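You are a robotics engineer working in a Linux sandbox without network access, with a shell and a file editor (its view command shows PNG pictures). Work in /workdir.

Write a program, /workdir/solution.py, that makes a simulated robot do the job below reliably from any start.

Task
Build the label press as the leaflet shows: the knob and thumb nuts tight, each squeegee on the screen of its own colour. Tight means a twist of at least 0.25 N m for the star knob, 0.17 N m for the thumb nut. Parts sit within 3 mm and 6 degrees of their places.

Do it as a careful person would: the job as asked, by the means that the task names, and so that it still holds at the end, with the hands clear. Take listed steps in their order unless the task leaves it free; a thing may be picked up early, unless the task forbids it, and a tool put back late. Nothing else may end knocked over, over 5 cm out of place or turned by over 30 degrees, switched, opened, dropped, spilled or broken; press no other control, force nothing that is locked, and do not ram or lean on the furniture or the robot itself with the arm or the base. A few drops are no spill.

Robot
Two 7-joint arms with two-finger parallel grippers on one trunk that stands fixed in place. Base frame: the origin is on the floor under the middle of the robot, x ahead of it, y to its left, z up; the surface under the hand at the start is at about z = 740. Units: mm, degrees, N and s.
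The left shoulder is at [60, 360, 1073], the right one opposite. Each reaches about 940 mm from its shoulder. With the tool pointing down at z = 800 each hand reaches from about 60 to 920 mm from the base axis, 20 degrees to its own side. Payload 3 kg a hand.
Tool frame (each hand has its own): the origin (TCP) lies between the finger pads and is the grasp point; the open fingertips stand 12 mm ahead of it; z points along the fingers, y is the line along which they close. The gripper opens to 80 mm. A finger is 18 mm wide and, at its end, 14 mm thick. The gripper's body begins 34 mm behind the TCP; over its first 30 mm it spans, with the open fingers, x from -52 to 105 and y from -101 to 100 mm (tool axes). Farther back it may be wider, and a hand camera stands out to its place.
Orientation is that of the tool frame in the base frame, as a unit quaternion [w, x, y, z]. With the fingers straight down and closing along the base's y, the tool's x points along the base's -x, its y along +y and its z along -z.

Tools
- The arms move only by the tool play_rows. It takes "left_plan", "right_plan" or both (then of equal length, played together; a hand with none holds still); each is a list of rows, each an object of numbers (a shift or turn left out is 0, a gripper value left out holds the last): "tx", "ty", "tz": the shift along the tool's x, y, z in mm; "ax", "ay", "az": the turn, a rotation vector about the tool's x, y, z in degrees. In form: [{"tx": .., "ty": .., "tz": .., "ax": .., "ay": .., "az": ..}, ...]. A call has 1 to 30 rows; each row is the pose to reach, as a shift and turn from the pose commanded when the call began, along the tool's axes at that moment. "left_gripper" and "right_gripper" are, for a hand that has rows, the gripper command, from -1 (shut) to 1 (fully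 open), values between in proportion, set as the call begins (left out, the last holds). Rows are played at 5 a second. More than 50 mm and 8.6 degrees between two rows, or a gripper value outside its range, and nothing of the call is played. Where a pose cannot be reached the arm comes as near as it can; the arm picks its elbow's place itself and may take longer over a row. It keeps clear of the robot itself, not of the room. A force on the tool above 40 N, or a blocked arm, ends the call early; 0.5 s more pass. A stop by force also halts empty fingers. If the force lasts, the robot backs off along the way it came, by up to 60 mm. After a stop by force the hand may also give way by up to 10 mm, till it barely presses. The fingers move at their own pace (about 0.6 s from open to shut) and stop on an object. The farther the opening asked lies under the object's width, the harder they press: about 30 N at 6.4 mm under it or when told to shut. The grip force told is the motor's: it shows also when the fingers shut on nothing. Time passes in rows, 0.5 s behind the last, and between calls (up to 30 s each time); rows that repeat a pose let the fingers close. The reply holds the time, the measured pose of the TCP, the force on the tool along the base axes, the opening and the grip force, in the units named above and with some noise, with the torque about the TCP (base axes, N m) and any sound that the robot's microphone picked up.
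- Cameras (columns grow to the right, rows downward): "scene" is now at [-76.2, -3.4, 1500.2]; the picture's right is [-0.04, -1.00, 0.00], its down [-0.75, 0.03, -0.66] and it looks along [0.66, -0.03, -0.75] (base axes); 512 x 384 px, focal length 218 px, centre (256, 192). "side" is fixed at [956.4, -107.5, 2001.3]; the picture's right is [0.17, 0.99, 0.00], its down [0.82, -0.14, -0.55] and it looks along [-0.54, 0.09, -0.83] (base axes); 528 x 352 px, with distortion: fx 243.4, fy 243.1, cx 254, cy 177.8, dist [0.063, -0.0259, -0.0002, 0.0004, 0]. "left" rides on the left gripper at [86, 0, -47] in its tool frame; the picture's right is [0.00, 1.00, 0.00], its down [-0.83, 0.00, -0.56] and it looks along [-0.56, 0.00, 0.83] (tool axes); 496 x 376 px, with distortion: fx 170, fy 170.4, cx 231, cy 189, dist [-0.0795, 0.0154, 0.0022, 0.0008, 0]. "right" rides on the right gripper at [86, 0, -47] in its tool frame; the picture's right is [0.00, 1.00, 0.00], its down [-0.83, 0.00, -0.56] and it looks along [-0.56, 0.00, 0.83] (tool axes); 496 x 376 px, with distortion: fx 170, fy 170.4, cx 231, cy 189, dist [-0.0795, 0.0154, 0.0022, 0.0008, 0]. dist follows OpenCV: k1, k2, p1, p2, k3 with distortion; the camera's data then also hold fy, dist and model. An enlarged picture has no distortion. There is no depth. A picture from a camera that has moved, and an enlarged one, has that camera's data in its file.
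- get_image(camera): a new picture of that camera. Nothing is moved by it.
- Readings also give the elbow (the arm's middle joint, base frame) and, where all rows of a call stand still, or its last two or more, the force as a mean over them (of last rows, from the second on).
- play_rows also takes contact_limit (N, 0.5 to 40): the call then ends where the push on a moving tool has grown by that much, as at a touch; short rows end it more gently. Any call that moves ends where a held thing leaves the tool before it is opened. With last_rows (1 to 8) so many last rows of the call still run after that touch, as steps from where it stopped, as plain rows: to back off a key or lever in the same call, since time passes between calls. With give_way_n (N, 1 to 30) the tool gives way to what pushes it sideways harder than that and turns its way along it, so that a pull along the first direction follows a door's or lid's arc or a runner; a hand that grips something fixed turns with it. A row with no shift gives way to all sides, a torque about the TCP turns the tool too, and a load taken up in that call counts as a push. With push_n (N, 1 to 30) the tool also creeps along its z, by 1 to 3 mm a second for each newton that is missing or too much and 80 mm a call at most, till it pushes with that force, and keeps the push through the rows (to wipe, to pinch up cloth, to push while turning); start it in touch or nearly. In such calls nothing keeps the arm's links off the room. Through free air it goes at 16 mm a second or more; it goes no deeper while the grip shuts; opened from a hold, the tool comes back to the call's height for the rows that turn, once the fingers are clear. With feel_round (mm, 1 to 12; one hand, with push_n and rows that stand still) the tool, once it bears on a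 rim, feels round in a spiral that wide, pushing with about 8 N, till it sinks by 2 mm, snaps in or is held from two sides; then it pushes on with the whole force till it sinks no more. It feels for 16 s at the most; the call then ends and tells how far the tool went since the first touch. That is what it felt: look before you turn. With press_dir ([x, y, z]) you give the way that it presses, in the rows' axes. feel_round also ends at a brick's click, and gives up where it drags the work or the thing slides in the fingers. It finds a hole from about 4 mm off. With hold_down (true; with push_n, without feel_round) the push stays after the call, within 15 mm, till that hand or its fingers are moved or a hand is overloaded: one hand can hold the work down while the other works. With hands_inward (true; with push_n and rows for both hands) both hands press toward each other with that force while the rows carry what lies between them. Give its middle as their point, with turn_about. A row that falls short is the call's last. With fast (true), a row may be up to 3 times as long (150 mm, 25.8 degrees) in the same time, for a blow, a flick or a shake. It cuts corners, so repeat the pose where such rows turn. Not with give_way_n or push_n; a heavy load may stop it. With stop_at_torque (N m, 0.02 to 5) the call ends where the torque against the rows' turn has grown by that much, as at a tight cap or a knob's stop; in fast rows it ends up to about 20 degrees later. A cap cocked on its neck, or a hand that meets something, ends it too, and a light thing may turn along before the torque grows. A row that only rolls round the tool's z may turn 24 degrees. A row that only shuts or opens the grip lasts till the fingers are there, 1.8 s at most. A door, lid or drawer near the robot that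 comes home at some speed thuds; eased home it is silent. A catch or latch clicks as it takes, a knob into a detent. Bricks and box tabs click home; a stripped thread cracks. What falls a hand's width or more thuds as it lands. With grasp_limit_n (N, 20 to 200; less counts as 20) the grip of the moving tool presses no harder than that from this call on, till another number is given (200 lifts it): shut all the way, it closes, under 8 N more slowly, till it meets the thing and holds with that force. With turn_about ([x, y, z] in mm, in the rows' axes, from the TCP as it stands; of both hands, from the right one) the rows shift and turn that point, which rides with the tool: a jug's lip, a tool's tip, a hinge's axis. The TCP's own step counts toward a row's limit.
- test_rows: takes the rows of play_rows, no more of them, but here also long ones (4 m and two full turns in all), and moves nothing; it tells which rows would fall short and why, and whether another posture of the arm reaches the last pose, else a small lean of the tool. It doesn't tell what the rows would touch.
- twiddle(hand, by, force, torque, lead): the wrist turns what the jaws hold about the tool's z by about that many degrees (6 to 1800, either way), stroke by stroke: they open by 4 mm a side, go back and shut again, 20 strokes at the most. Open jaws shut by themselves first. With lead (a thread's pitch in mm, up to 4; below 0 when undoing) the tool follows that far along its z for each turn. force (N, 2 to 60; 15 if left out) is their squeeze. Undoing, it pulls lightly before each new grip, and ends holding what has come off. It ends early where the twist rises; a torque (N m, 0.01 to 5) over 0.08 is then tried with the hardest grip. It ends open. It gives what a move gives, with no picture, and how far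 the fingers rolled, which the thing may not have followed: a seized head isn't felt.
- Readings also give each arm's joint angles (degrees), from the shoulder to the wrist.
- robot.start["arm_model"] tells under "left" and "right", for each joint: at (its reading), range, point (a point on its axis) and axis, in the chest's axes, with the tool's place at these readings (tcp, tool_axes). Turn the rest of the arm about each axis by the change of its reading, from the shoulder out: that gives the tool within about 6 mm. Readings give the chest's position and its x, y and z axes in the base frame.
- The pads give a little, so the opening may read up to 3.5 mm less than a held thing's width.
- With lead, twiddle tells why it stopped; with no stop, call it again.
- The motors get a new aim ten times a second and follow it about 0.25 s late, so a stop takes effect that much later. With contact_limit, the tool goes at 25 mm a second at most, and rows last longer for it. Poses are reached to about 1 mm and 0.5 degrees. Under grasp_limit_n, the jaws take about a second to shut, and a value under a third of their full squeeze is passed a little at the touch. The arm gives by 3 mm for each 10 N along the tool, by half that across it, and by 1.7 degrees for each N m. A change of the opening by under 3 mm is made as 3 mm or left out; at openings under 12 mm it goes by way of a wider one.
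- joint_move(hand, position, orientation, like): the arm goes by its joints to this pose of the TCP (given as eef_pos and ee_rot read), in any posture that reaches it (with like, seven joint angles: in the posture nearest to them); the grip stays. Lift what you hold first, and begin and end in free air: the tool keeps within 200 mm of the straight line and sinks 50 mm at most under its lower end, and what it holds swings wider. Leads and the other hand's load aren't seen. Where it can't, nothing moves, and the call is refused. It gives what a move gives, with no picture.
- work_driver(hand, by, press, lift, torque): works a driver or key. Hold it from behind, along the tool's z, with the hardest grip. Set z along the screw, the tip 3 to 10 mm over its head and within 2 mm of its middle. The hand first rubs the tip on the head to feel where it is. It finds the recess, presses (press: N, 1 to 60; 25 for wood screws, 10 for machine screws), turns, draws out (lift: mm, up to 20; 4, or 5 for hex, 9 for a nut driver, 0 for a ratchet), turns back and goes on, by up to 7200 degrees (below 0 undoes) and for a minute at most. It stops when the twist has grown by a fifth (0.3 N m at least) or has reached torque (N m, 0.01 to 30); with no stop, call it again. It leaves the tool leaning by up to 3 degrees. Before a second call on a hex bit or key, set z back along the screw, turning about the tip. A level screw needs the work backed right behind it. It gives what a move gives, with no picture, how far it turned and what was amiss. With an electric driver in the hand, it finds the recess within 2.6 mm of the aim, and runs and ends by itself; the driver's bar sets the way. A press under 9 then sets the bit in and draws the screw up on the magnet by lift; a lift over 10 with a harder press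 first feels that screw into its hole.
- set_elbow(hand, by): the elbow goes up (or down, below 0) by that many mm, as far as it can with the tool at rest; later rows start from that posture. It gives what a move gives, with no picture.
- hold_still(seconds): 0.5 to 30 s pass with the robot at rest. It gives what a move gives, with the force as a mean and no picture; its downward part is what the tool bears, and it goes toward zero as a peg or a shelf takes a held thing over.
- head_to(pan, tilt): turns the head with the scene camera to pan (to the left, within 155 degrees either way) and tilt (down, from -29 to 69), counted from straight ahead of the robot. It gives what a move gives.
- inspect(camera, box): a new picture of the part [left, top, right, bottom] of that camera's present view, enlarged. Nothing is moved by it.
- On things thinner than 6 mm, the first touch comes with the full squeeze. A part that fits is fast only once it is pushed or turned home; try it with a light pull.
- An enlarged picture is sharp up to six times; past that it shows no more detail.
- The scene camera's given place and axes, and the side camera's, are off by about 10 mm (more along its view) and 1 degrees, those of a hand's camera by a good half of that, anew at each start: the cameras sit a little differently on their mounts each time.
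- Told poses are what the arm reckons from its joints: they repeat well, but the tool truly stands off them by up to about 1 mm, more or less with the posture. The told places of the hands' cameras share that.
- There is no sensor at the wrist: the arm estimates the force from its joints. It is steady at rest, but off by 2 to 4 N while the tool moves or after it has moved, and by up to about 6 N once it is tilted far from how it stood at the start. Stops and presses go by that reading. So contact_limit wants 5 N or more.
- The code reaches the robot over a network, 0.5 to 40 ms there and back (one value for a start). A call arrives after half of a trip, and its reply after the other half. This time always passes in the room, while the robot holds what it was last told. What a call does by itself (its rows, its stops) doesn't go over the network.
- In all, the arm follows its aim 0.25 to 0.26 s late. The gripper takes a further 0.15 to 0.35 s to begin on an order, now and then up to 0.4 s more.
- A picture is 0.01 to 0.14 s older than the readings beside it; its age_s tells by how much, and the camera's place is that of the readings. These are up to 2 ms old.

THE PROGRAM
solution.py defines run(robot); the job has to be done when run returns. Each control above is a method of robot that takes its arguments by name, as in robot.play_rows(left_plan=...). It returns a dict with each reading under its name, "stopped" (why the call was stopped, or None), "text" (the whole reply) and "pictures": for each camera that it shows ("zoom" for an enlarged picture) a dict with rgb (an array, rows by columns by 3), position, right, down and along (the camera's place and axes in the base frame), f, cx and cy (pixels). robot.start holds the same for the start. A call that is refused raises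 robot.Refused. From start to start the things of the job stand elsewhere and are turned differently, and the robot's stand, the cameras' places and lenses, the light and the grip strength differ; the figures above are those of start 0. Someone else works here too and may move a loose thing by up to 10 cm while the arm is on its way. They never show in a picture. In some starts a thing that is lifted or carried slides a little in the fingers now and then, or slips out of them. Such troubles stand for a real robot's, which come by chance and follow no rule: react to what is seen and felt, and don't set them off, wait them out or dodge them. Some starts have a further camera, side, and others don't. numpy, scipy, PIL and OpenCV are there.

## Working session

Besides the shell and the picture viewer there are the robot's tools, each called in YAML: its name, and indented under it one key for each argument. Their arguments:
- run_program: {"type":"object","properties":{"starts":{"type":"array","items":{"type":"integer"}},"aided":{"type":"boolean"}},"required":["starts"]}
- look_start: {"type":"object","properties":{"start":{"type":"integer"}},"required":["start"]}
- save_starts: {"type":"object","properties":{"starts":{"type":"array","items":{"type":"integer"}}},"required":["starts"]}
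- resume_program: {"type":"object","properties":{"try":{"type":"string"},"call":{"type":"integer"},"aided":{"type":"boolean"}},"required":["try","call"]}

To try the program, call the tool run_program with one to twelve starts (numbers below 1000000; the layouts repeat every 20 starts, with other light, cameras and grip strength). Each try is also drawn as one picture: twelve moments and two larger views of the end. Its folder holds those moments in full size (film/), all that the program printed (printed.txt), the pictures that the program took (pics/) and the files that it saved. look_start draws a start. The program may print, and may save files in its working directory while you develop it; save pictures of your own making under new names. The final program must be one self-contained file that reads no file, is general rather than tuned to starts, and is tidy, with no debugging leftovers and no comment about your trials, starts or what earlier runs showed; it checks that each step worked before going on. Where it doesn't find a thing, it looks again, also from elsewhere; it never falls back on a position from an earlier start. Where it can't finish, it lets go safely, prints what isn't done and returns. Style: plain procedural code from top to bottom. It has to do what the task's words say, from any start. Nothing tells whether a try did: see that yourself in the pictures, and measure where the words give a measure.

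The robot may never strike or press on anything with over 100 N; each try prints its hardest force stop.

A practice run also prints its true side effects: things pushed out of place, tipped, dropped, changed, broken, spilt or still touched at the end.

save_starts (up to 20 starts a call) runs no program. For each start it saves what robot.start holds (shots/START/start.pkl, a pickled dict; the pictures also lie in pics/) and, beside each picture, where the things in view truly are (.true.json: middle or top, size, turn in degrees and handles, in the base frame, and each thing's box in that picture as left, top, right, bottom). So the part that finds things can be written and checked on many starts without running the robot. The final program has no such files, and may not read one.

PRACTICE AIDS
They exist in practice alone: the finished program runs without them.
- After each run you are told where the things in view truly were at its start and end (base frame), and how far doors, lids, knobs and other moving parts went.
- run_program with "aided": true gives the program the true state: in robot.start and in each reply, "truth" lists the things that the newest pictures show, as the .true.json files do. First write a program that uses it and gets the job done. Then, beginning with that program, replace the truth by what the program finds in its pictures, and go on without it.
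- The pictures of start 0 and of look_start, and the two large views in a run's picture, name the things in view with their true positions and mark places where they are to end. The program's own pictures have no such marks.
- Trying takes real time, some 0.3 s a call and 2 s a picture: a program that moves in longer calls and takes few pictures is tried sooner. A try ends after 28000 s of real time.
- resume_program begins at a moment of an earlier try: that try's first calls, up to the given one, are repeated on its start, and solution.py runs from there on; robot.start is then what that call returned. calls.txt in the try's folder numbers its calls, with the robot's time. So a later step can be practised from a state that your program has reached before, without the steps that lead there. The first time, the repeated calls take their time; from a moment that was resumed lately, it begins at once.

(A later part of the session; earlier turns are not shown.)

View /workdir/dev/m.png

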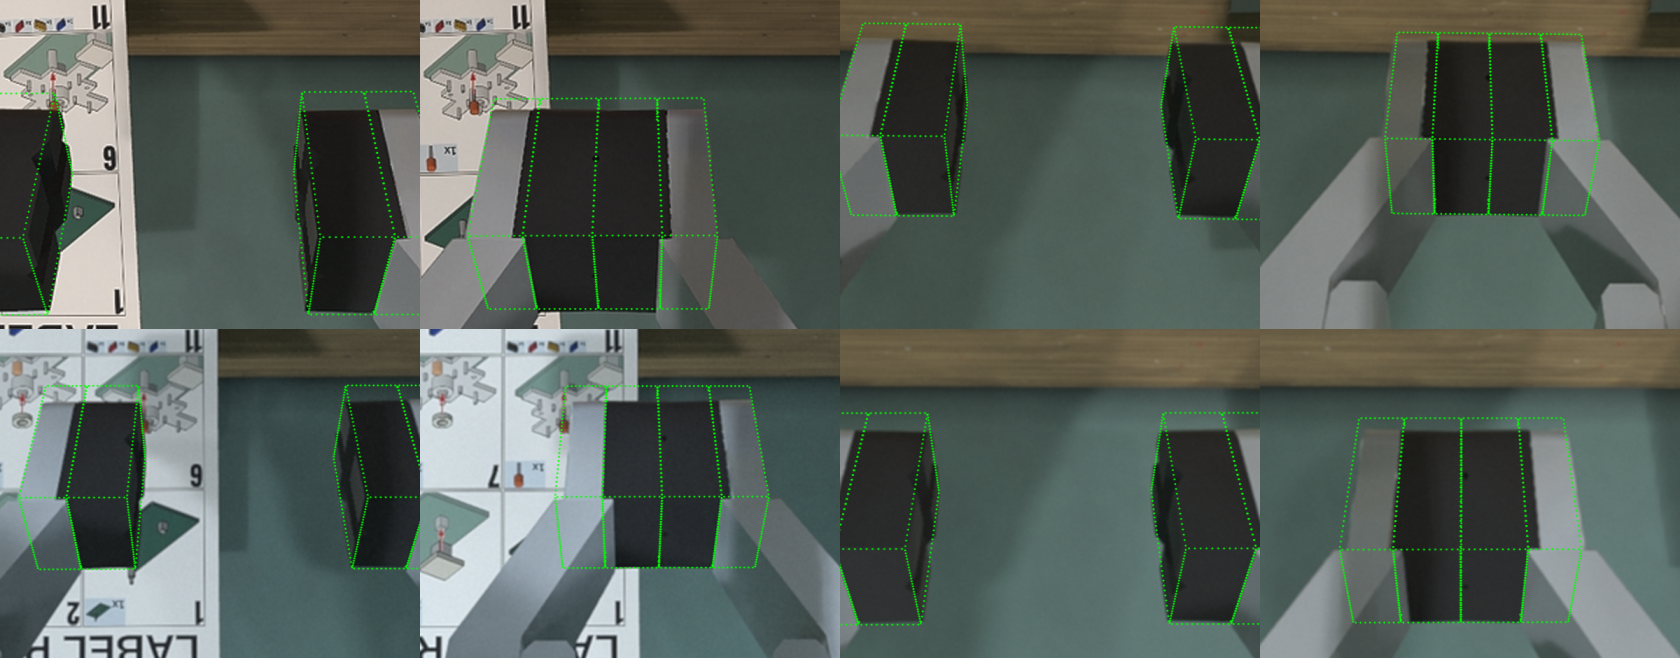

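```bash
cd /workdir && ls -la . src dev runs | head -120 && wc -l src/*.py
```

```text
.:
total 56
drwxr-xr-x  8 agent agent  4096 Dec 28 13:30 .
drwxr-xr-x 22 root  root   4096 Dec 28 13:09 ..
drwxr-xr-x  2 agent agent  4096 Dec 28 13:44 dev
drwxr-xr-x  2 agent agent  4096 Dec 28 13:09 pics
drwxr-xr-x 15 agent agent  4096 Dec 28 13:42 runs
drwxr-xr-x 22 agent agent  4096 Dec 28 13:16 shots
-rw-r--r--  1 agent agent 19572 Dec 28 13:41 solution.py
drwxr-xr-x  2 agent agent  4096 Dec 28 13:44 src
drwxr-xr-x  3 agent agent  4096 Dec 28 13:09 start0

dev:
total 5096
drwxr-xr-x 2 agent agent    4096 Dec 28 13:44 .
drwxr-xr-x 8 agent agent    4096 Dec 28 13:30 ..
-rw-r--r-- 1 agent agent 2819814 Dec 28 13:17 all.png
-rw-r--r-- 1 agent agent    3904 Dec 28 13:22 ba.py
-rw-r--r-- 1 agent agent     972 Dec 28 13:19 e1.py
-rw-r--r-- 1 agent agent    2029 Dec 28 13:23 e2.py
-rw-r--r-- 1 agent agent    1708 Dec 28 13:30 e3.py
-rw-r--r-- 1 agent agent    1311 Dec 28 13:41 e4.py
-rw-r--r-- 1 agent agent    2900 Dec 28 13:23 explib.py
-rw-r--r-- 1 agent agent    1211 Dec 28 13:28 g1.py
-rw-r--r-- 1 agent agent    2917 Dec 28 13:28 g2.py
-rw-r--r-- 1 agent agent     688 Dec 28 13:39 g3.py
-rw-r--r-- 1 agent agent 1070554 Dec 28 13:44 m.png
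-rw-r--r-- 1 agent agent 1245344 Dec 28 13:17 m2.png
-rw-r--r-- 1 agent agent     686 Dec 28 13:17 mont.py
-rw-r--r-- 1 agent agent    3027 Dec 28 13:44 mounts.pkl
-rw-r--r-- 1 agent agent    1269 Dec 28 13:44 off.py
-rw-r--r-- 1 agent agent    1305 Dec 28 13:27 orth.py
-rw-r--r-- 1 agent agent     542 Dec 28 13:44 t1.py
-rw-r--r-- 1 agent agent     611 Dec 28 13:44 t2.py
-rw-r--r-- 1 agent agent    3735 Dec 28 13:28 vis.py

runs:
total 60
drwxr-xr-x 15 agent agent 4096 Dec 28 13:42 .
drwxr-xr-x  8 agent agent 4096 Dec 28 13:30 ..
drwxr-xr-x  4 agent agent 4096 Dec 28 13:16 002_start0
drwxr-xr-x  3 agent agent 4096 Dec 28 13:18 003_start8
drwxr-xr-x  4 agent agent 4096 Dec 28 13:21 004_start0
drwxr-xr-x  4 agent agent 4096 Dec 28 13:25 005_start0
drwxr-xr-x  4 agent agent 4096 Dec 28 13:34 006_start0
drwxr-xr-x  4 agent agent 4096 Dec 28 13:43 007_start0
drwxr-xr-x  4 agent agent 4096 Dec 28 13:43 007_start10
drwxr-xr-x  4 agent agent 4096 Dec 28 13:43 007_start13
drwxr-xr-x  4 agent agent 4096 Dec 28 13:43 007_start16
drwxr-xr-x  4 agent agent 4096 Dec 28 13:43 007_start2
drwxr-xr-x  4 agent agent 4096 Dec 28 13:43 007_start5
drwxr-xr-x  4 agent agent 4096 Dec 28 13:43 007_start7
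drwxr-xr-x  4 agent agent 4096 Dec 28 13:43 007_start8

src:
total 52
drwxr-xr-x 2 agent agent 4096 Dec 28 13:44 .
drwxr-xr-x 8 agent agent 4096 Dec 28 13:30 ..
-rw-r--r-- 1 agent agent  621 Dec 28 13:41 p00_head.py
-rw-r--r-- 1 agent agent 1259 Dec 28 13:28 p10_geom.py
-rw-r--r-- 1 agent agent 3168 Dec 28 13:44 p20_parts.py
-rw-r--r-- 1 agent agent 7282 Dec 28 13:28 p30_edges.py
-rw-r--r-- 1 agent agent 4216 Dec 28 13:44 p40_fit.py
-rw-r--r-- 1 agent agent 4309 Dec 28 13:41 p50_motion.py
-rw-r--r-- 1 agent agent 4373 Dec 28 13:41 p60_camera.py
   23 src/p00_head.py
   52 src/p10_geom.py
   53 src/p20_parts.py
  145 src/p30_edges.py
   81 src/p40_fit.py
  123 src/p50_motion.py
   94 src/p60_camera.py
  571 total
```

```bash
cd /workdir && cat src/p00_head.py src/p10_geom.py src/p20_parts.py src/p30_edges.py
```

```text
"""Builds the label press in the leaflet's order.

Each hand calibrates its camera, finds the parts by colour and shape, and measures both the held part
and its seat just before fitting it. Lengths are in mm, angles in degrees, poses are 4 x 4 matrices.
"""
import itertools

import cv2
import numpy as np
from numpy.linalg import inv, norm
from scipy.optimize import least_squares
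from scipy.spatial.transform import Rotation

UP = np.array([0.0, 0.0, 1.0])
SIDE = {"left": 1, "right": -1}
TABLE_Z, BOARD_Z = 740.0, 749.0
TRAVEL_Z = 900.0

state = {}


class Trouble(Exception):
    """A step that could not be done."""


# ---------------------------------------------------------------- frames and shapes

def turn_z(degrees):
    return Rotation.from_euler("z", degrees, degrees=True).as_matrix()


def turn_by(vector):
    return Rotation.from_rotvec(vector, degrees=True).as_matrix()


def frame(position=(0, 0, 0), rotation=np.eye(3)):
    matrix = np.eye(4)
    matrix[:3, :3], matrix[:3, 3] = rotation, position
    return matrix


def flat(x, y, z, yaw=0.0):
    return frame((x, y, z), turn_z(yaw))


def apply(pose, points):
    return np.asarray(points, float) @ pose[:3, :3].T + pose[:3, 3]


def yaw_of(pose):
    return np.degrees(np.arctan2(pose[1, 0] - pose[0, 1], pose[0, 0] + pose[1, 1]))


def wrap(angle, period=360.0):
    return (angle + period / 2) % period - period / 2


def unit(vectors):
    return vectors / np.maximum(norm(vectors, axis=-1, keepdims=True), 1e-9)


def box(x0, x1, y0, y1, z0, z1, fillet=0.0):
    return "box", np.array([x0, y0, z0], float), np.array([x1, y1, z1], float), fillet


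def rod(x, y, radius, z0, z1):
    return "rod", np.array([x, y]), radius, z0, z1


def hole(x, y, radius, z):
    return "hole", np.array([x, y]), radius, z


def lobed(radius, depth, lobes, z0, z1):
    return "lobed", radius, depth, lobes, z0, z1


# ---------------------------------------------------------------- the parts
# Each part's frame has its origin in the middle of its underside, z up.

QUARTERS = ((1, 0), (0, 1), (-1, 0), (0, -1))
POST = (0.0, 54.0)
COLOURS = ("yellow", "blue", "black", "red")
ARM_YAW = {"black": 0.0, "red": 90.0, "yellow": 180.0, "blue": 270.0}

SOLIDS = {
    "base": [box(-65, 65, -125, 125, 0, 10, 1.0), rod(*POST, 8, 10, 86.5), rod(*POST, 4, 88, 105.3),
             rod(36, 18, 7.9, 10, 48.8), hole(36, 18, 3.9, 48.8), box(-8, 8, -78, -62, 10, 29)],
    "platen": [box(-12.7, 12.7, -12.7, 12.7, 0, 34), box(-28, 28, -28, 28, 34, 44, 3.0)],
    "spacer": [rod(0, 0, 14, 0, 30), hole(0, 0, 8.55, 30)],
    "ring": [rod(0, 0, 19, 0, 10), hole(0, 0, 8.55, 10)],
    "collar": [rod(0, 0, 16, 0, 8), hole(0, 0, 8.55, 8)],
    "hub": [box(-48, 48, -48, 48, 0, 7.8), rod(0, 0, 17, 7.8, 30), hole(0, 0, 8.55, 30),
            box(48, 92, -16, 16, 0, 7.8), box(-92, -48, -16, 16, 0, 7.8),
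            box(-16, 16, 48, 92, 0, 7.8), box(-16, 16, -92, -48, 0, 7.8)]
           + [solid for x, y in QUARTERS for solid in (rod(34 * x, 34 * y, 3, 7.8, 19.7), rod(64 * x, 64 * y, 3, 7.8, 27.5),
                                                       hole(36 * (x + y), 36 * (x - y), 3.75, 7.9))],
    "pin": [rod(0, 0, 3, 0, 26), rod(0, 0, 8, 26, 45.5)],
    "knob": [lobed(19.5, 2.9, 6, 0, 19.7), hole(0, 0, 4.3, 19.7)],
    "nut": [rod(0, 0, 11.8, 0, 16), hole(0, 0, 3.3, 16)],
    "screen": [box(-45, 45, 4, 16, 0, 14), box(-45, 45, -72, -60, 0, 14), box(-45, -33, -60, 4, 0, 14),
               box(33, 45, -60, 4, 0, 14), box(-33, 33, -60, 4, 0, 0.6), box(-11.8, 11.8, 16, 72, 0, 10),
               hole(0, 32, 3.8, 10), hole(0, 62, 3.8, 10), box(-29, 29, -72, -69, 14, 27), box(-29, 29, -63, -60, 14, 27),
               box(-29, -26, -69, -63, 14, 27), box(26, 29, -69, -63, 14, 27)],
    "squeegee": [box(-25, 25, -2, 2, 0, 12), box(-27, 27, -7, 7, 12, 38, 2.2)],
}
HOLDERS = {"pin": [box(-15, 15, -15, 15, -2, 26)], "squeegee": [box(-29, 29, -6, 6, -1, 12)]}
HEIGHT = {"base": 106, "platen": 44, "spacer": 30, "ring": 10, "collar": 8, "hub": 30, "pin": 46, "knob": 20,
          "nut": 16, "screen": 27, "squeegee": 38}
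RADIUS = {"base": 142, "platen": 40, "spacer": 14, "ring": 19, "collar": 16, "hub": 94, "pin": 8, "knob": 20,
          "nut": 12, "screen": 85, "squeegee": 28}
# The turn after which a part looks the same again; round parts have none.
PERIOD = {"base": 360, "platen": 90, "hub": 90, "knob": 60, "screen": 360, "squeegee": 180}


def kind_of(name):
    return name.split()[-1]


def pad_solids(opening):
    return [box(-8.75, 8.75, *sorted((side * (opening / 2 + low), side * (opening / 2 + high))), -5.7, 11.9)
            for side in (-1, 1) for low, high in ((0, 7.6), (7.6, 13.6))]


def hand_solids(opening):
    fingers = [box(-9.5, 9.5, *sorted((side * (opening / 2 + low), side * (opening / 2 + high))), far, near)
               for side in (-1, 1) for low, high, near, far in ((0, 14, 12, -6), (5, 19, -6, -14), (7, 26, -14, -34))]
    return fingers + [box(-20, 20, -101, 101, -130, -34), box(-53, -20, -22, 22, -90, -45), rod(0, 0, 48, -230, -100)]


# ---------------------------------------------------------------- matching shapes to pictures

def spaced(length, step):
    count = max(2, int(length / step))
    return (np.arange(count) + 0.5) / count


def box_edges(solid, eye, step):
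    _, low, high, fillet = solid
    ends = np.array([low + fillet, high - fillet])
    for along, a, b in ((0, 1, 2), (1, 2, 0), (2, 0, 1)):
        share = spaced(ends[1, along] - ends[0, along], step)
        for i, j in ((0, 0), (0, 1), (1, 0), (1, 1)):
            faces = int((eye[a] > ends[i, a]) == i) + int((eye[b] > ends[j, b]) == j)
            if faces == 0 or (fillet and faces == 2):
                continue
            points = np.zeros((len(share), 3))
            points[:, along] = ends[0, along] + share * (ends[1, along] - ends[0, along])
            points[:, a], points[:, b] = ends[i, a], ends[j, b]
            tangents = np.tile(np.eye(3)[along], (len(share), 1))
            if fillet:
                out = unit(np.cross(tangents, points - eye))
                points += fillet * out * np.sign(out[:, [a]] * (2 * i - 1) + out[:, [b]] * (2 * j - 1))
            yield points, tangents


def round_edges(solid, eye, step):
    if solid[0] == "lobed":
        _, radius, depth, lobes, *levels = solid
        centre = np.zeros(2)
    else:
        _, centre, radius, *levels = solid
        depth, lobes = 0.0, 0
    angle = 2 * np.pi * spaced(max(2 * np.pi * radius, 14 * step), step)
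    out = np.c_[np.cos(angle), np.sin(angle)]
    side = np.c_[-out[:, 1], out[:, 0]]
    reach = radius - depth / 2 * (1 - np.cos(lobes * angle))
    rim = centre + reach[:, None] * out
    along = unit(reach[:, None] * side - (depth / 2 * lobes * np.sin(lobes * angle))[:, None] * out)
    facing = ((eye[:2] - rim) * np.c_[along[:, 1], -along[:, 0]]).sum(1) > 0
    for z in levels:
        cap = (eye[2] > z) == (z == levels[-1])
        seen = np.full(len(rim), cap) | (facing & (solid[0] != "hole"))
        yield np.c_[rim, np.full(len(rim), z)][seen], np.c_[along, np.zeros(len(rim))][seen]
    away = eye[:2] - centre
    if solid[0] == "rod" and norm(away) > radius:
        heights = levels[0] + spaced(levels[1] - levels[0], step) * (levels[1] - levels[0])
        for sign in (-1, 1):
            at = np.arctan2(away[1], away[0]) + sign * np.arccos(radius / norm(away))
            foot = centre + radius * np.array([np.cos(at), np.sin(at)])
            yield np.c_[np.tile(foot, (len(heights), 1)), heights], np.tile(UP, (len(heights), 1))


def blocked(solids, points, eye, margin):
    """Which points the solids, grown by margin, hide from the eye."""
    ray = eye - points
    ray[np.abs(ray) < 1e-6] = 1e-6
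    hidden = np.zeros(len(points), bool)
    for solid in solids:
        if solid[0] == "box":
            grow = margin - 0.45 * solid[3]
            a, b = (solid[1] - grow - points) / ray, (solid[2] + grow - points) / ray
            first, last = np.minimum(a, b).max(1), np.maximum(a, b).min(1)
        elif solid[0] == "hole":
            continue
        else:
            centre, radius = (solid[1], solid[2]) if solid[0] == "rod" else (0, solid[1] - solid[2] * (margin < 0))
            a, b = (solid[-2] - margin - points[:, 2]) / ray[:, 2], (solid[-1] + margin - points[:, 2]) / ray[:, 2]
            offset, speed = points[:, :2] - centre, (ray[:, :2] ** 2).sum(1)
            middle = -(offset * ray[:, :2]).sum(1) / speed
            square = middle ** 2 - ((offset ** 2).sum(1) - (radius + margin) ** 2) / speed
            half = np.where(square > 0, np.sqrt(np.abs(square)), -1.0)
            first, last = np.maximum(np.minimum(a, b), middle - half), np.minimum(np.maximum(a, b), middle + half)
        hidden |= (last > np.maximum(first, 0)) & (first < 1)
    return hidden


def edges_of(solids, eye, step):
    pieces = [piece for solid in solids
              for piece in (box_edges if solid[0] == "box" else round_edges)(solid, eye, step)]
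    return np.vstack([p for p, _ in pieces]), np.vstack([t for _, t in pieces])


def pixels_of(view, points):
    local = (np.asarray(points, float) - view["pose"][:3, 3]) @ view["pose"][:3, :3]
    x, y = (local[..., i] / np.maximum(local[..., 2], 1.0) for i in (0, 1))
    if view["lens"] is not None:
        k1, k2, p1, p2 = view["lens"][:4]
        r = x * x + y * y
        k = 1 + k1 * r + k2 * r * r
        x, y = x * k + 2 * p1 * x * y + p2 * (r + 2 * x * x), y * k + p1 * (r + 2 * y * y) + 2 * p2 * x * y
    return np.stack([x, y], -1) * view["focal"] + view["centre"]


def inside(view, pixels, border=4):
    height, width = view["image"].shape[:2]
    return ((pixels > border) & (pixels < (width - 1 - border, height - 1 - border))).all(-1)


def sample(image, pixels):
    grid = pixels.reshape(len(pixels), -1, 2).astype(np.float32)
    values = cv2.remap(image, grid, None, cv2.INTER_LINEAR, borderMode=cv2.BORDER_REPLICATE)
    return values.reshape(pixels.shape[:-1] + image.shape[2:])


def normals_of(view, points, tangents):
    along = unit(pixels_of(view, points + 0.2 * tangents) - pixels_of(view, points))
    return np.stack([-along[..., 1], along[..., 0]], -1)


def visible_edges(view, solids, pose, step, others=()):
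    """Edge points and directions of a posed shape that this view shows, in the shape's own frame."""
    eye = view["pose"][:3, 3]
    points, tangents = edges_of(solids, apply(inv(pose), eye), step)
    world = apply(pose, points)
    keep = ~blocked(solids, points, apply(inv(pose), eye), -0.15) & inside(view, pixels_of(view, world))
    for shape, place, margin in list(others) + view["screened"]:
        keep &= ~blocked(shape, apply(inv(place), world), apply(inv(place), eye), margin)
    return points[keep], tangents[keep]


def edge_offsets(view, pixels, normals, reach):
    """How far along its normal the likeliest edge lies from each pixel, and how clear that edge is."""
    steps = np.arange(-np.ceil(reach) - 1.5, np.ceil(reach) + 1.6, 0.5)
    sideways = np.c_[normals[:, 1], -normals[:, 0]]
    line = pixels[:, None] + steps[:, None] * normals[:, None]
    profile = sum(sample(view["image"], line + shift * sideways[:, None]) for shift in (-2, -1, 0, 1, 2)) / 5
    slope = norm(profile[:, 2:] - profile[:, :-2], axis=2)
    before, middle, after, steps = slope[:, :-2], slope[:, 1:-1], slope[:, 2:], steps[2:-2]
    merit = np.where((middle > before) & (middle >= after), middle, 0) ** 0.7 * np.exp(-(steps / reach) ** 2)
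    best = np.arange(len(pixels)), merit.argmax(1)
    bend = np.maximum(2 * middle[best] - before[best] - after[best], 1e-6)
    offsets = steps[best[1]] + np.clip(0.25 * (after[best] - before[best]) / bend, -0.25, 0.25)
    return offsets, np.clip(middle[best] / view["grain"] - 1.0, 0, 3) / 3 * (merit[best] > 0)


def make_view(picture, pose):
    image = cv2.GaussianBlur(picture["rgb"].astype(np.float32), (0, 0), 0.9)
    slope = norm(image[1:, 1:] - image[1:, :-1], axis=2), norm(image[1:, 1:] - image[:-1, 1:], axis=2)
    return {"image": image, "pose": pose, "lens": picture.get("dist"), "screened": [],
            "focal": np.array([picture["f"], picture.get("fy", picture["f"])]),
            "centre": np.array([picture["cx"], picture["cy"]]) - 0.5,
            "grain": max(0.6, float(np.median(np.minimum(*slope))) * 1.3)}
```

```bash
cd /workdir && cat src/p40_fit.py src/p50_motion.py src/p60_camera.py; cat dev/off.py
```

```text
def edge_maps(view, slack):
    """For eight directions: how clear an edge of that direction lies within slack pixels."""
    if ("maps", slack) not in view:
        dx, dy = (cv2.Sobel(view["image"], -1, *order, scale=0.125) for order in ((1, 0), (0, 1)))
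        slopes = [norm(dx * np.cos(a) + dy * np.sin(a), axis=2).astype(np.float32) for a in np.arange(8) * np.pi / 8]
        disc = cv2.getStructuringElement(cv2.MORPH_ELLIPSE, (2 * slack + 1,) * 2)
        clear = [np.maximum(slopes[k] - slopes[(k + 4) % 8], 0) for k in range(8)]
        maps = [cv2.GaussianBlur(cv2.dilate(c / (c + 3 * view["grain"]), disc), (0, 0), 0.5 + slack / 2) for c in clear]
        view["maps", slack] = np.stack(maps)
    return view["maps", slack]


def scale_of(view, position):
    """Pixels per mm there."""
    return view["focal"][0] / max(20.0, apply(inv(view["pose"]), position)[2])


def grid(reach, step):
    counts = np.broadcast_to(np.ceil(np.asarray(reach, float) / step), 3)
    return np.array(list(itertools.product(*(np.arange(-n, n + 1) * step for n in counts))))


def best_match(view, solids, poses, shifts, step, others=()):
    """Tries every pose with every shift; gives the best score of the shape's edges and its pose."""
    best = 0.0, poses[0]
    maps = edge_maps(view, int(round(0.5 * step * scale_of(view, poses[0][:3, 3]))))
    size = norm(np.ptp(edges_of(solids, 1e4 * UP, 10.0)[0], axis=0))
    for pose in poses:
        points, tangents = visible_edges(view, solids, pose, size / 28, others)
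        if len(points) < 12:
            continue
        points = apply(pose, points)
        normals = normals_of(view, points, tangents @ pose[:3, :3].T)
        bins = np.round(np.arctan2(normals[:, 1], normals[:, 0]) * 8 / np.pi).astype(int) % 8
        pixels = pixels_of(view, points + shifts[:, None])
        shown = inside(view, pixels, 0)
        column, row = np.moveaxis(np.round(pixels * shown[..., None]).astype(int), -1, 0)
        scores = np.where(shown, maps[bins, row, column], 0.2).mean(1)
        if scores.max() > best[0]:
            best = scores.max(), shifted(pose, shifts[scores.argmax()])
    return best


def refine(views, solids, pose, spread, others=(), axes=None, reach=2.0):
    """Fits the shape's edges to the pictures; gives the pose and the share of edges that were met.

    spread is how far the pose may be off: three shifts and three turns, along and about the axes given.
    """
    axes = pose if axes is None else axes
    local, change, spread = inv(axes) @ pose, np.zeros(6), np.asarray(spread, float)

    def posed(values):
        return axes @ frame(values[:3], turn_by(values[3:])) @ local

    for span in reach * np.array([1, 0.8, 0.55, 0.4, 0.25, 0.2]):
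        pose, slopes, offsets, weights, limits = posed(change), [], [], [], []
        for view in views:
            scale = scale_of(view, pose[:3, 3])
            points, tangents = visible_edges(view, solids, pose, max(0.7, 4 / scale), others)
            if len(points) < 5:
                continue
            pixels = pixels_of(view, apply(pose, points))
            normals = normals_of(view, apply(pose, points), tangents @ pose[:3, :3].T)
            offset, clear = edge_offsets(view, pixels, normals, max(2.5, span * scale))
            moved = [pixels_of(view, apply(posed(change + 0.01 * d), points)) - pixels for d in np.eye(6)]
            slopes.append(100 * (np.array(moved) * normals).sum(2).T)
            offsets.append(offset)
            weights.append(clear)
            limits.append(np.full(len(offset), max(0.7, 0.35 * span * scale)))
        if sum(map(len, offsets)) < 12:
            return pose, 0.0
        slopes, offsets, weights, limits = map(np.concatenate, (slopes, offsets, weights, limits))
        update = np.zeros(6)
        for _ in range(6):
            weighted = slopes.T * weights / (1 + ((offsets - slopes @ update) / limits) ** 2) / (2.5 * limits) ** 2
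            update = np.linalg.solve(weighted @ slopes + np.diag(spread ** -2), weighted @ offsets - change / spread ** 2)
        change += update
    met = np.abs(offsets - slopes @ update) < 1.5 * limits
    return posed(change), float(np.mean(met * np.minimum(2 * weights, 1)))


# ---------------------------------------------------------------- moving the arms

def act(name, **arguments):
    reply = getattr(state["robot"], name)(**arguments)
    if "left_eef_pos" in reply:
        state["readings"], state["settled"] = reply, name == "hold_still"
    return reply


def reading(hand, name):
    return state["readings"][f"{hand}_{name}"]


def tool_of(hand):
    w, x, y, z = reading(hand, "ee_rot")
    return frame(reading(hand, "eef_pos"), Rotation.from_quat([x, y, z, w]).as_matrix())


def settle():
    if not state["settled"]:
        act("hold_still", seconds=0.5)


def pointing_down(position, yaw=0.0, lean=0.0):
    """A tool pose. At yaw 0 the camera is on the robot's side; lean tips the fingers away from the camera."""
    return frame(position, turn_z(yaw) @ turn_by([0, -lean, 0]) @ np.diag([-1.0, 1.0, -1.0]))


def shifted(pose, shift):
    return frame(shift) @ pose


def shoulder_of(hand):
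    return np.array([60.0, 360.0 * SIDE[hand], 1073.0])


def bearing_of(hand, position):
    away = position - shoulder_of(hand)
    return np.degrees(np.arctan2(away[1], away[0]))


def twist_of(hand, pose):
    """The turn of the last wrist joint from the middle of its range."""
    return wrap(yaw_of(pose @ pointing_down((0, 0, 0))) - bearing_of(hand, pose[:3, 3]) + 45 * SIDE[hand])


def stretch_of(hand, pose):
    """The distance from shoulder to wrist that this pose needs."""
    away = apply(inv(pose), shoulder_of(hand)) + [0, 0, 207]
    return np.hypot(norm(away[:2]) - 88, away[2])


def within_reach(hand, pose):
    return 300 < stretch_of(hand, pose) < 706 and abs(twist_of(hand, pose)) < 152


def play(hand, poses, **options):
    origin = inv(tool_of(hand))
    rows = []
    for pose in poses:
        step = origin @ pose
        numbers = np.r_[step[:3, 3], Rotation.from_matrix(step[:3, :3]).as_rotvec(degrees=True)]
        rows.append(dict(zip(("tx", "ty", "tz", "ax", "ay", "az"), map(float, numbers))))
    return act("play_rows", **{hand + "_plan": rows}, **options)


def move(hand, goal, step=40.0, **options):
    """Goes straight to the pose, turning the way the wrist allows. Returns why it was stopped, if it was."""
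    for _ in range(8):
        start = tool_of(hand)
        yaw = (twist_of(hand, goal) + bearing_of(hand, goal[:3, 3])
               - twist_of(hand, start) - bearing_of(hand, start[:3, 3]))
        tilt = Rotation.from_matrix(start[:3, :3].T @ turn_z(-yaw) @ goal[:3, :3]).as_rotvec(degrees=True)
        shift = goal[:3, 3] - start[:3, 3]
        count = int(max(norm(shift) / step, np.hypot(yaw, norm(tilt)) / 7.5)) + 1
        shares = np.arange(1, min(count, 22) + 1) / count
        reply = play(hand, [frame(start[:3, 3] + s * shift, turn_z(s * yaw) @ start[:3, :3] @ turn_by(s * tilt))
                            for s in shares], **options)
        if reply["stopped"] or count <= 22:
            break
    return reply["stopped"]


def miss_of(hand, goal):
    error = inv(tool_of(hand)) @ goal
    return norm(error[:3, 3]), np.degrees(Rotation.from_matrix(error[:3, :3]).magnitude())


def move_exactly(hand, goal):
    for _ in range(3):
        move(hand, goal, 15.0)
        settle()
        if np.abs(tool_of(hand) - goal)[:3, 3].max() < 0.65 and miss_of(hand, goal)[1] < 0.55:
            break


def rise(hand, height=TRAVEL_Z):
    here = tool_of(hand)
    if here[2, 3] < height - 5:
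        move(hand, shifted(here, (height - here[2, 3]) * UP), 25.0)


def travel(hand, goal, height=TRAVEL_Z):
    """Goes up, across at a safe height and down to the pose."""
    rise(hand, height)
    above = shifted(goal, max(0.0, height - goal[2, 3]) * UP)
    for pose in (above, goal)[:1 + (goal[2, 3] < height)]:
        stopped = move(hand, pose, 35.0)
        if not stopped and miss_of(hand, pose)[0] > 6:
            stopped = move(hand, pose, 25.0)
        if stopped or miss_of(hand, pose)[0] > 6 or miss_of(hand, pose)[1] > 5:
            raise Trouble(f"the {hand} hand did not get to where it was sent ({stopped})")


def set_jaws(hand, opening):
    act("play_rows", **{hand + "_plan": [{"tz": 0.0}] * 4, hand + "_gripper": float(np.clip(opening / 40 - 1, -1, 1))})
    return reading(hand, "gripper_width")


def park(hand):
    travel(hand, pointing_down((430, 400 * SIDE[hand], 1030)))


# ---------------------------------------------------------------- the hand cameras

def camera_of(hand):
    return tool_of(hand) @ state["mount"][hand]


def photograph(hand, points):
    """An enlarged picture that takes in these points."""
    settle()
    wide = dict(state["wide"][hand], pose=camera_of(hand))
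    pixels = pixels_of(wide, points)
    size = np.array(wide["image"].shape[1::-1], float)
    span = size * np.clip((np.ptp(pixels, axis=0) / size).max(), 1 / 6, 0.95)
    corner = np.clip((pixels.min(0) + pixels.max(0) - span) / 2, 0, size - span)
    reply = act("inspect", camera=hand, box=[int(round(v)) for v in np.r_[corner, corner + span]])
    view = make_view(reply["pictures"]["zoom"], wide["pose"])
    view["tool"] = tool_of(hand)
    view["screened"] = [(hand_solids(reading(hand, "gripper_width")), view["tool"], 1.2)]
    return view


def ring_round(centre, radius):
    angles = np.radians(np.arange(0, 360, 30))
    return centre + radius * np.c_[np.cos(angles), np.sin(angles), 0 * angles]


def viewpoint(hand, target, distance, yaw=0.0, slant=15.0, lean=0.0):
    """The tool pose whose camera sees the target from this distance, slant degrees off the tool's axis."""
    pose = pointing_down((0, 0, 0), yaw, lean)
    sight = np.array([-np.sin(np.radians(slant)), 0, np.cos(np.radians(slant))])
    return shifted(pose, target - apply(pose, state["mount"][hand][:3, 3] + distance * sight))


def rays_of(view, pixels):
    flat_rays = (np.asarray(pixels, float) - view["centre"]) / view["focal"]
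    return unit(np.c_[flat_rays, np.ones(len(flat_rays))])


def on_level(view, pixels, height):
    rays = rays_of(view, pixels) @ view["pose"][:3, :3].T
    return view["pose"][:3, 3] + rays * ((height - view["pose"][2, 3]) / np.minimum(rays[:, 2:], -0.05))


def texture_marks(view, middle):
    """SIFT marks of the table, taken from the picture as it would look from straight above."""
    steps = np.arange(-220, 220, 0.8)
    x, y = np.meshgrid(middle[0] + steps, middle[1] + steps)
    pixels = pixels_of(view, np.dstack([x, y, np.full(x.shape, BOARD_Z)]))
    grey = cv2.cvtColor(sample(view["image"], pixels).astype(np.uint8), cv2.COLOR_RGB2GRAY)
    mask = inside(view, pixels, 12).astype(np.uint8)
    marks, codes = cv2.SIFT_create(1500, contrastThreshold=0.008, enable_precise_upscale=True).detectAndCompute(grey, mask)
    places = middle + np.array([(steps[0] + 0.8 * m.pt[0], steps[0] + 0.8 * m.pt[1], 0) for m in marks])
    return places, rays_of(view, pixels_of(view, places)), codes


def mount_from_texture(views, middle, mount):
    """The camera's pose on the hand that makes the rays to the same marks meet."""
    pairs = []
    for (one, a), (two, b) in itertools.combinations([(v["tool"], texture_marks(v, middle)) for v in views], 2):
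        found = [(m.queryIdx, m.trainIdx) for m, second in cv2.BFMatcher().knnMatch(a[2], b[2], k=2)
                 if m.distance < 0.78 * second.distance and norm(a[0][m.queryIdx] - b[0][m.trainIdx]) < 45]
        if found:
            i, j = np.array(found).T
            pairs.append((one, a[1][i], two, b[1][j]))

    def gaps(change):
        trial = mount @ frame(change[:3], turn_by(change[3:]))
        misses = [change / [40, 40, 40, 4, 4, 4]]
        for one, rays_one, two, rays_two in pairs:
            one, two = one @ trial, two @ trial
            misses.append(unit(np.cross(rays_one @ one[:3, :3].T, rays_two @ two[:3, :3].T)) @ (two - one)[:3, 3])
        return np.concatenate(misses)

    change = np.zeros(6)
    for scale in (4.0, 1.5, 0.5):
        change = least_squares(gaps, change, loss="cauchy", f_scale=scale).x
    return mount @ frame(change[:3], turn_by(change[3:])), int((np.abs(gaps(change)) < 1.0).sum())


def tray_middle(hand):
    return np.array([620.0, 310.0 * SIDE[hand], BOARD_Z])


def survey(hand):
    """Pictures of this hand's side of the table from several wrist turns."""
    views = []
    for distance, yaw, slant, lean in ((330, 0, 12, 0), (280, 85, 22, 0), (280, 165, 18, 0),
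                                       (270, 60, 30, -15), (270, -55, 25, 0), (290, 0, 15, 22)):
        travel(hand, viewpoint(hand, tray_middle(hand), distance, -yaw * SIDE[hand], slant, lean))
        act("hold_still", seconds=1.0)
        views.append(photograph(hand, ring_round(tray_middle(hand), 0.58 * distance)))
    return views
import sys,pickle,glob,time
for f in sorted(glob.glob('/workdir/src/p[0-8]*.py')): exec(compile(open(f).read(),f,'exec'))
from PIL import Image
np.set_printoptions(suppress=True,linewidth=170)
STARTS=(0,2,5,7,8,10,13,16)
def load(s):
    d=pickle.load(open(f'/workdir/runs/007_start{s}/survey.pkl','rb'))
    for h in SIDE:
        for v in d[h]:
            n=make_view(v['pic'],v['pose']);n['screened']=v['screened'];v.update(n);v['rgb']=v['pic']['rgb']
    d['T']={t['name']:t for t in d['truth']}
    return d
def draw(view,solids,pose,step=1.5,others=(),k=2,im=None,col=(0,255,0)):
    if im is None: im=cv2.resize(view.get('rgb',view['image'].astype(np.uint8)),None,fx=k,fy=k,interpolation=cv2.INTER_CUBIC)
    P,T=visible_edges(view,solids,pose,step,others)
    for u in pixels_of(view,apply(pose,P)): cv2.circle(im,tuple(int(a) for a in ((u+0.5)*k-0.5)*16),12,col,-1,cv2.LINE_AA,4)
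    return im
def sheet(ims,cols,out='/workdir/dev/m.png',s=1):
    h=max(i.shape[0] for i in ims);w=max(i.shape[1] for i in ims)
    M=np.zeros((h*((len(ims)+cols-1)//cols),w*cols,3),np.uint8)
    for k,i in enumerate(ims): M[k//cols*h:k//cols*h+i.shape[0],k%cols*w:k%cols*w+i.shape[1]]=i
    Image.fromarray(cv2.resize(M,None,fx=s,fy=s,interpolation=cv2.INTER_AREA)).save(out)
```

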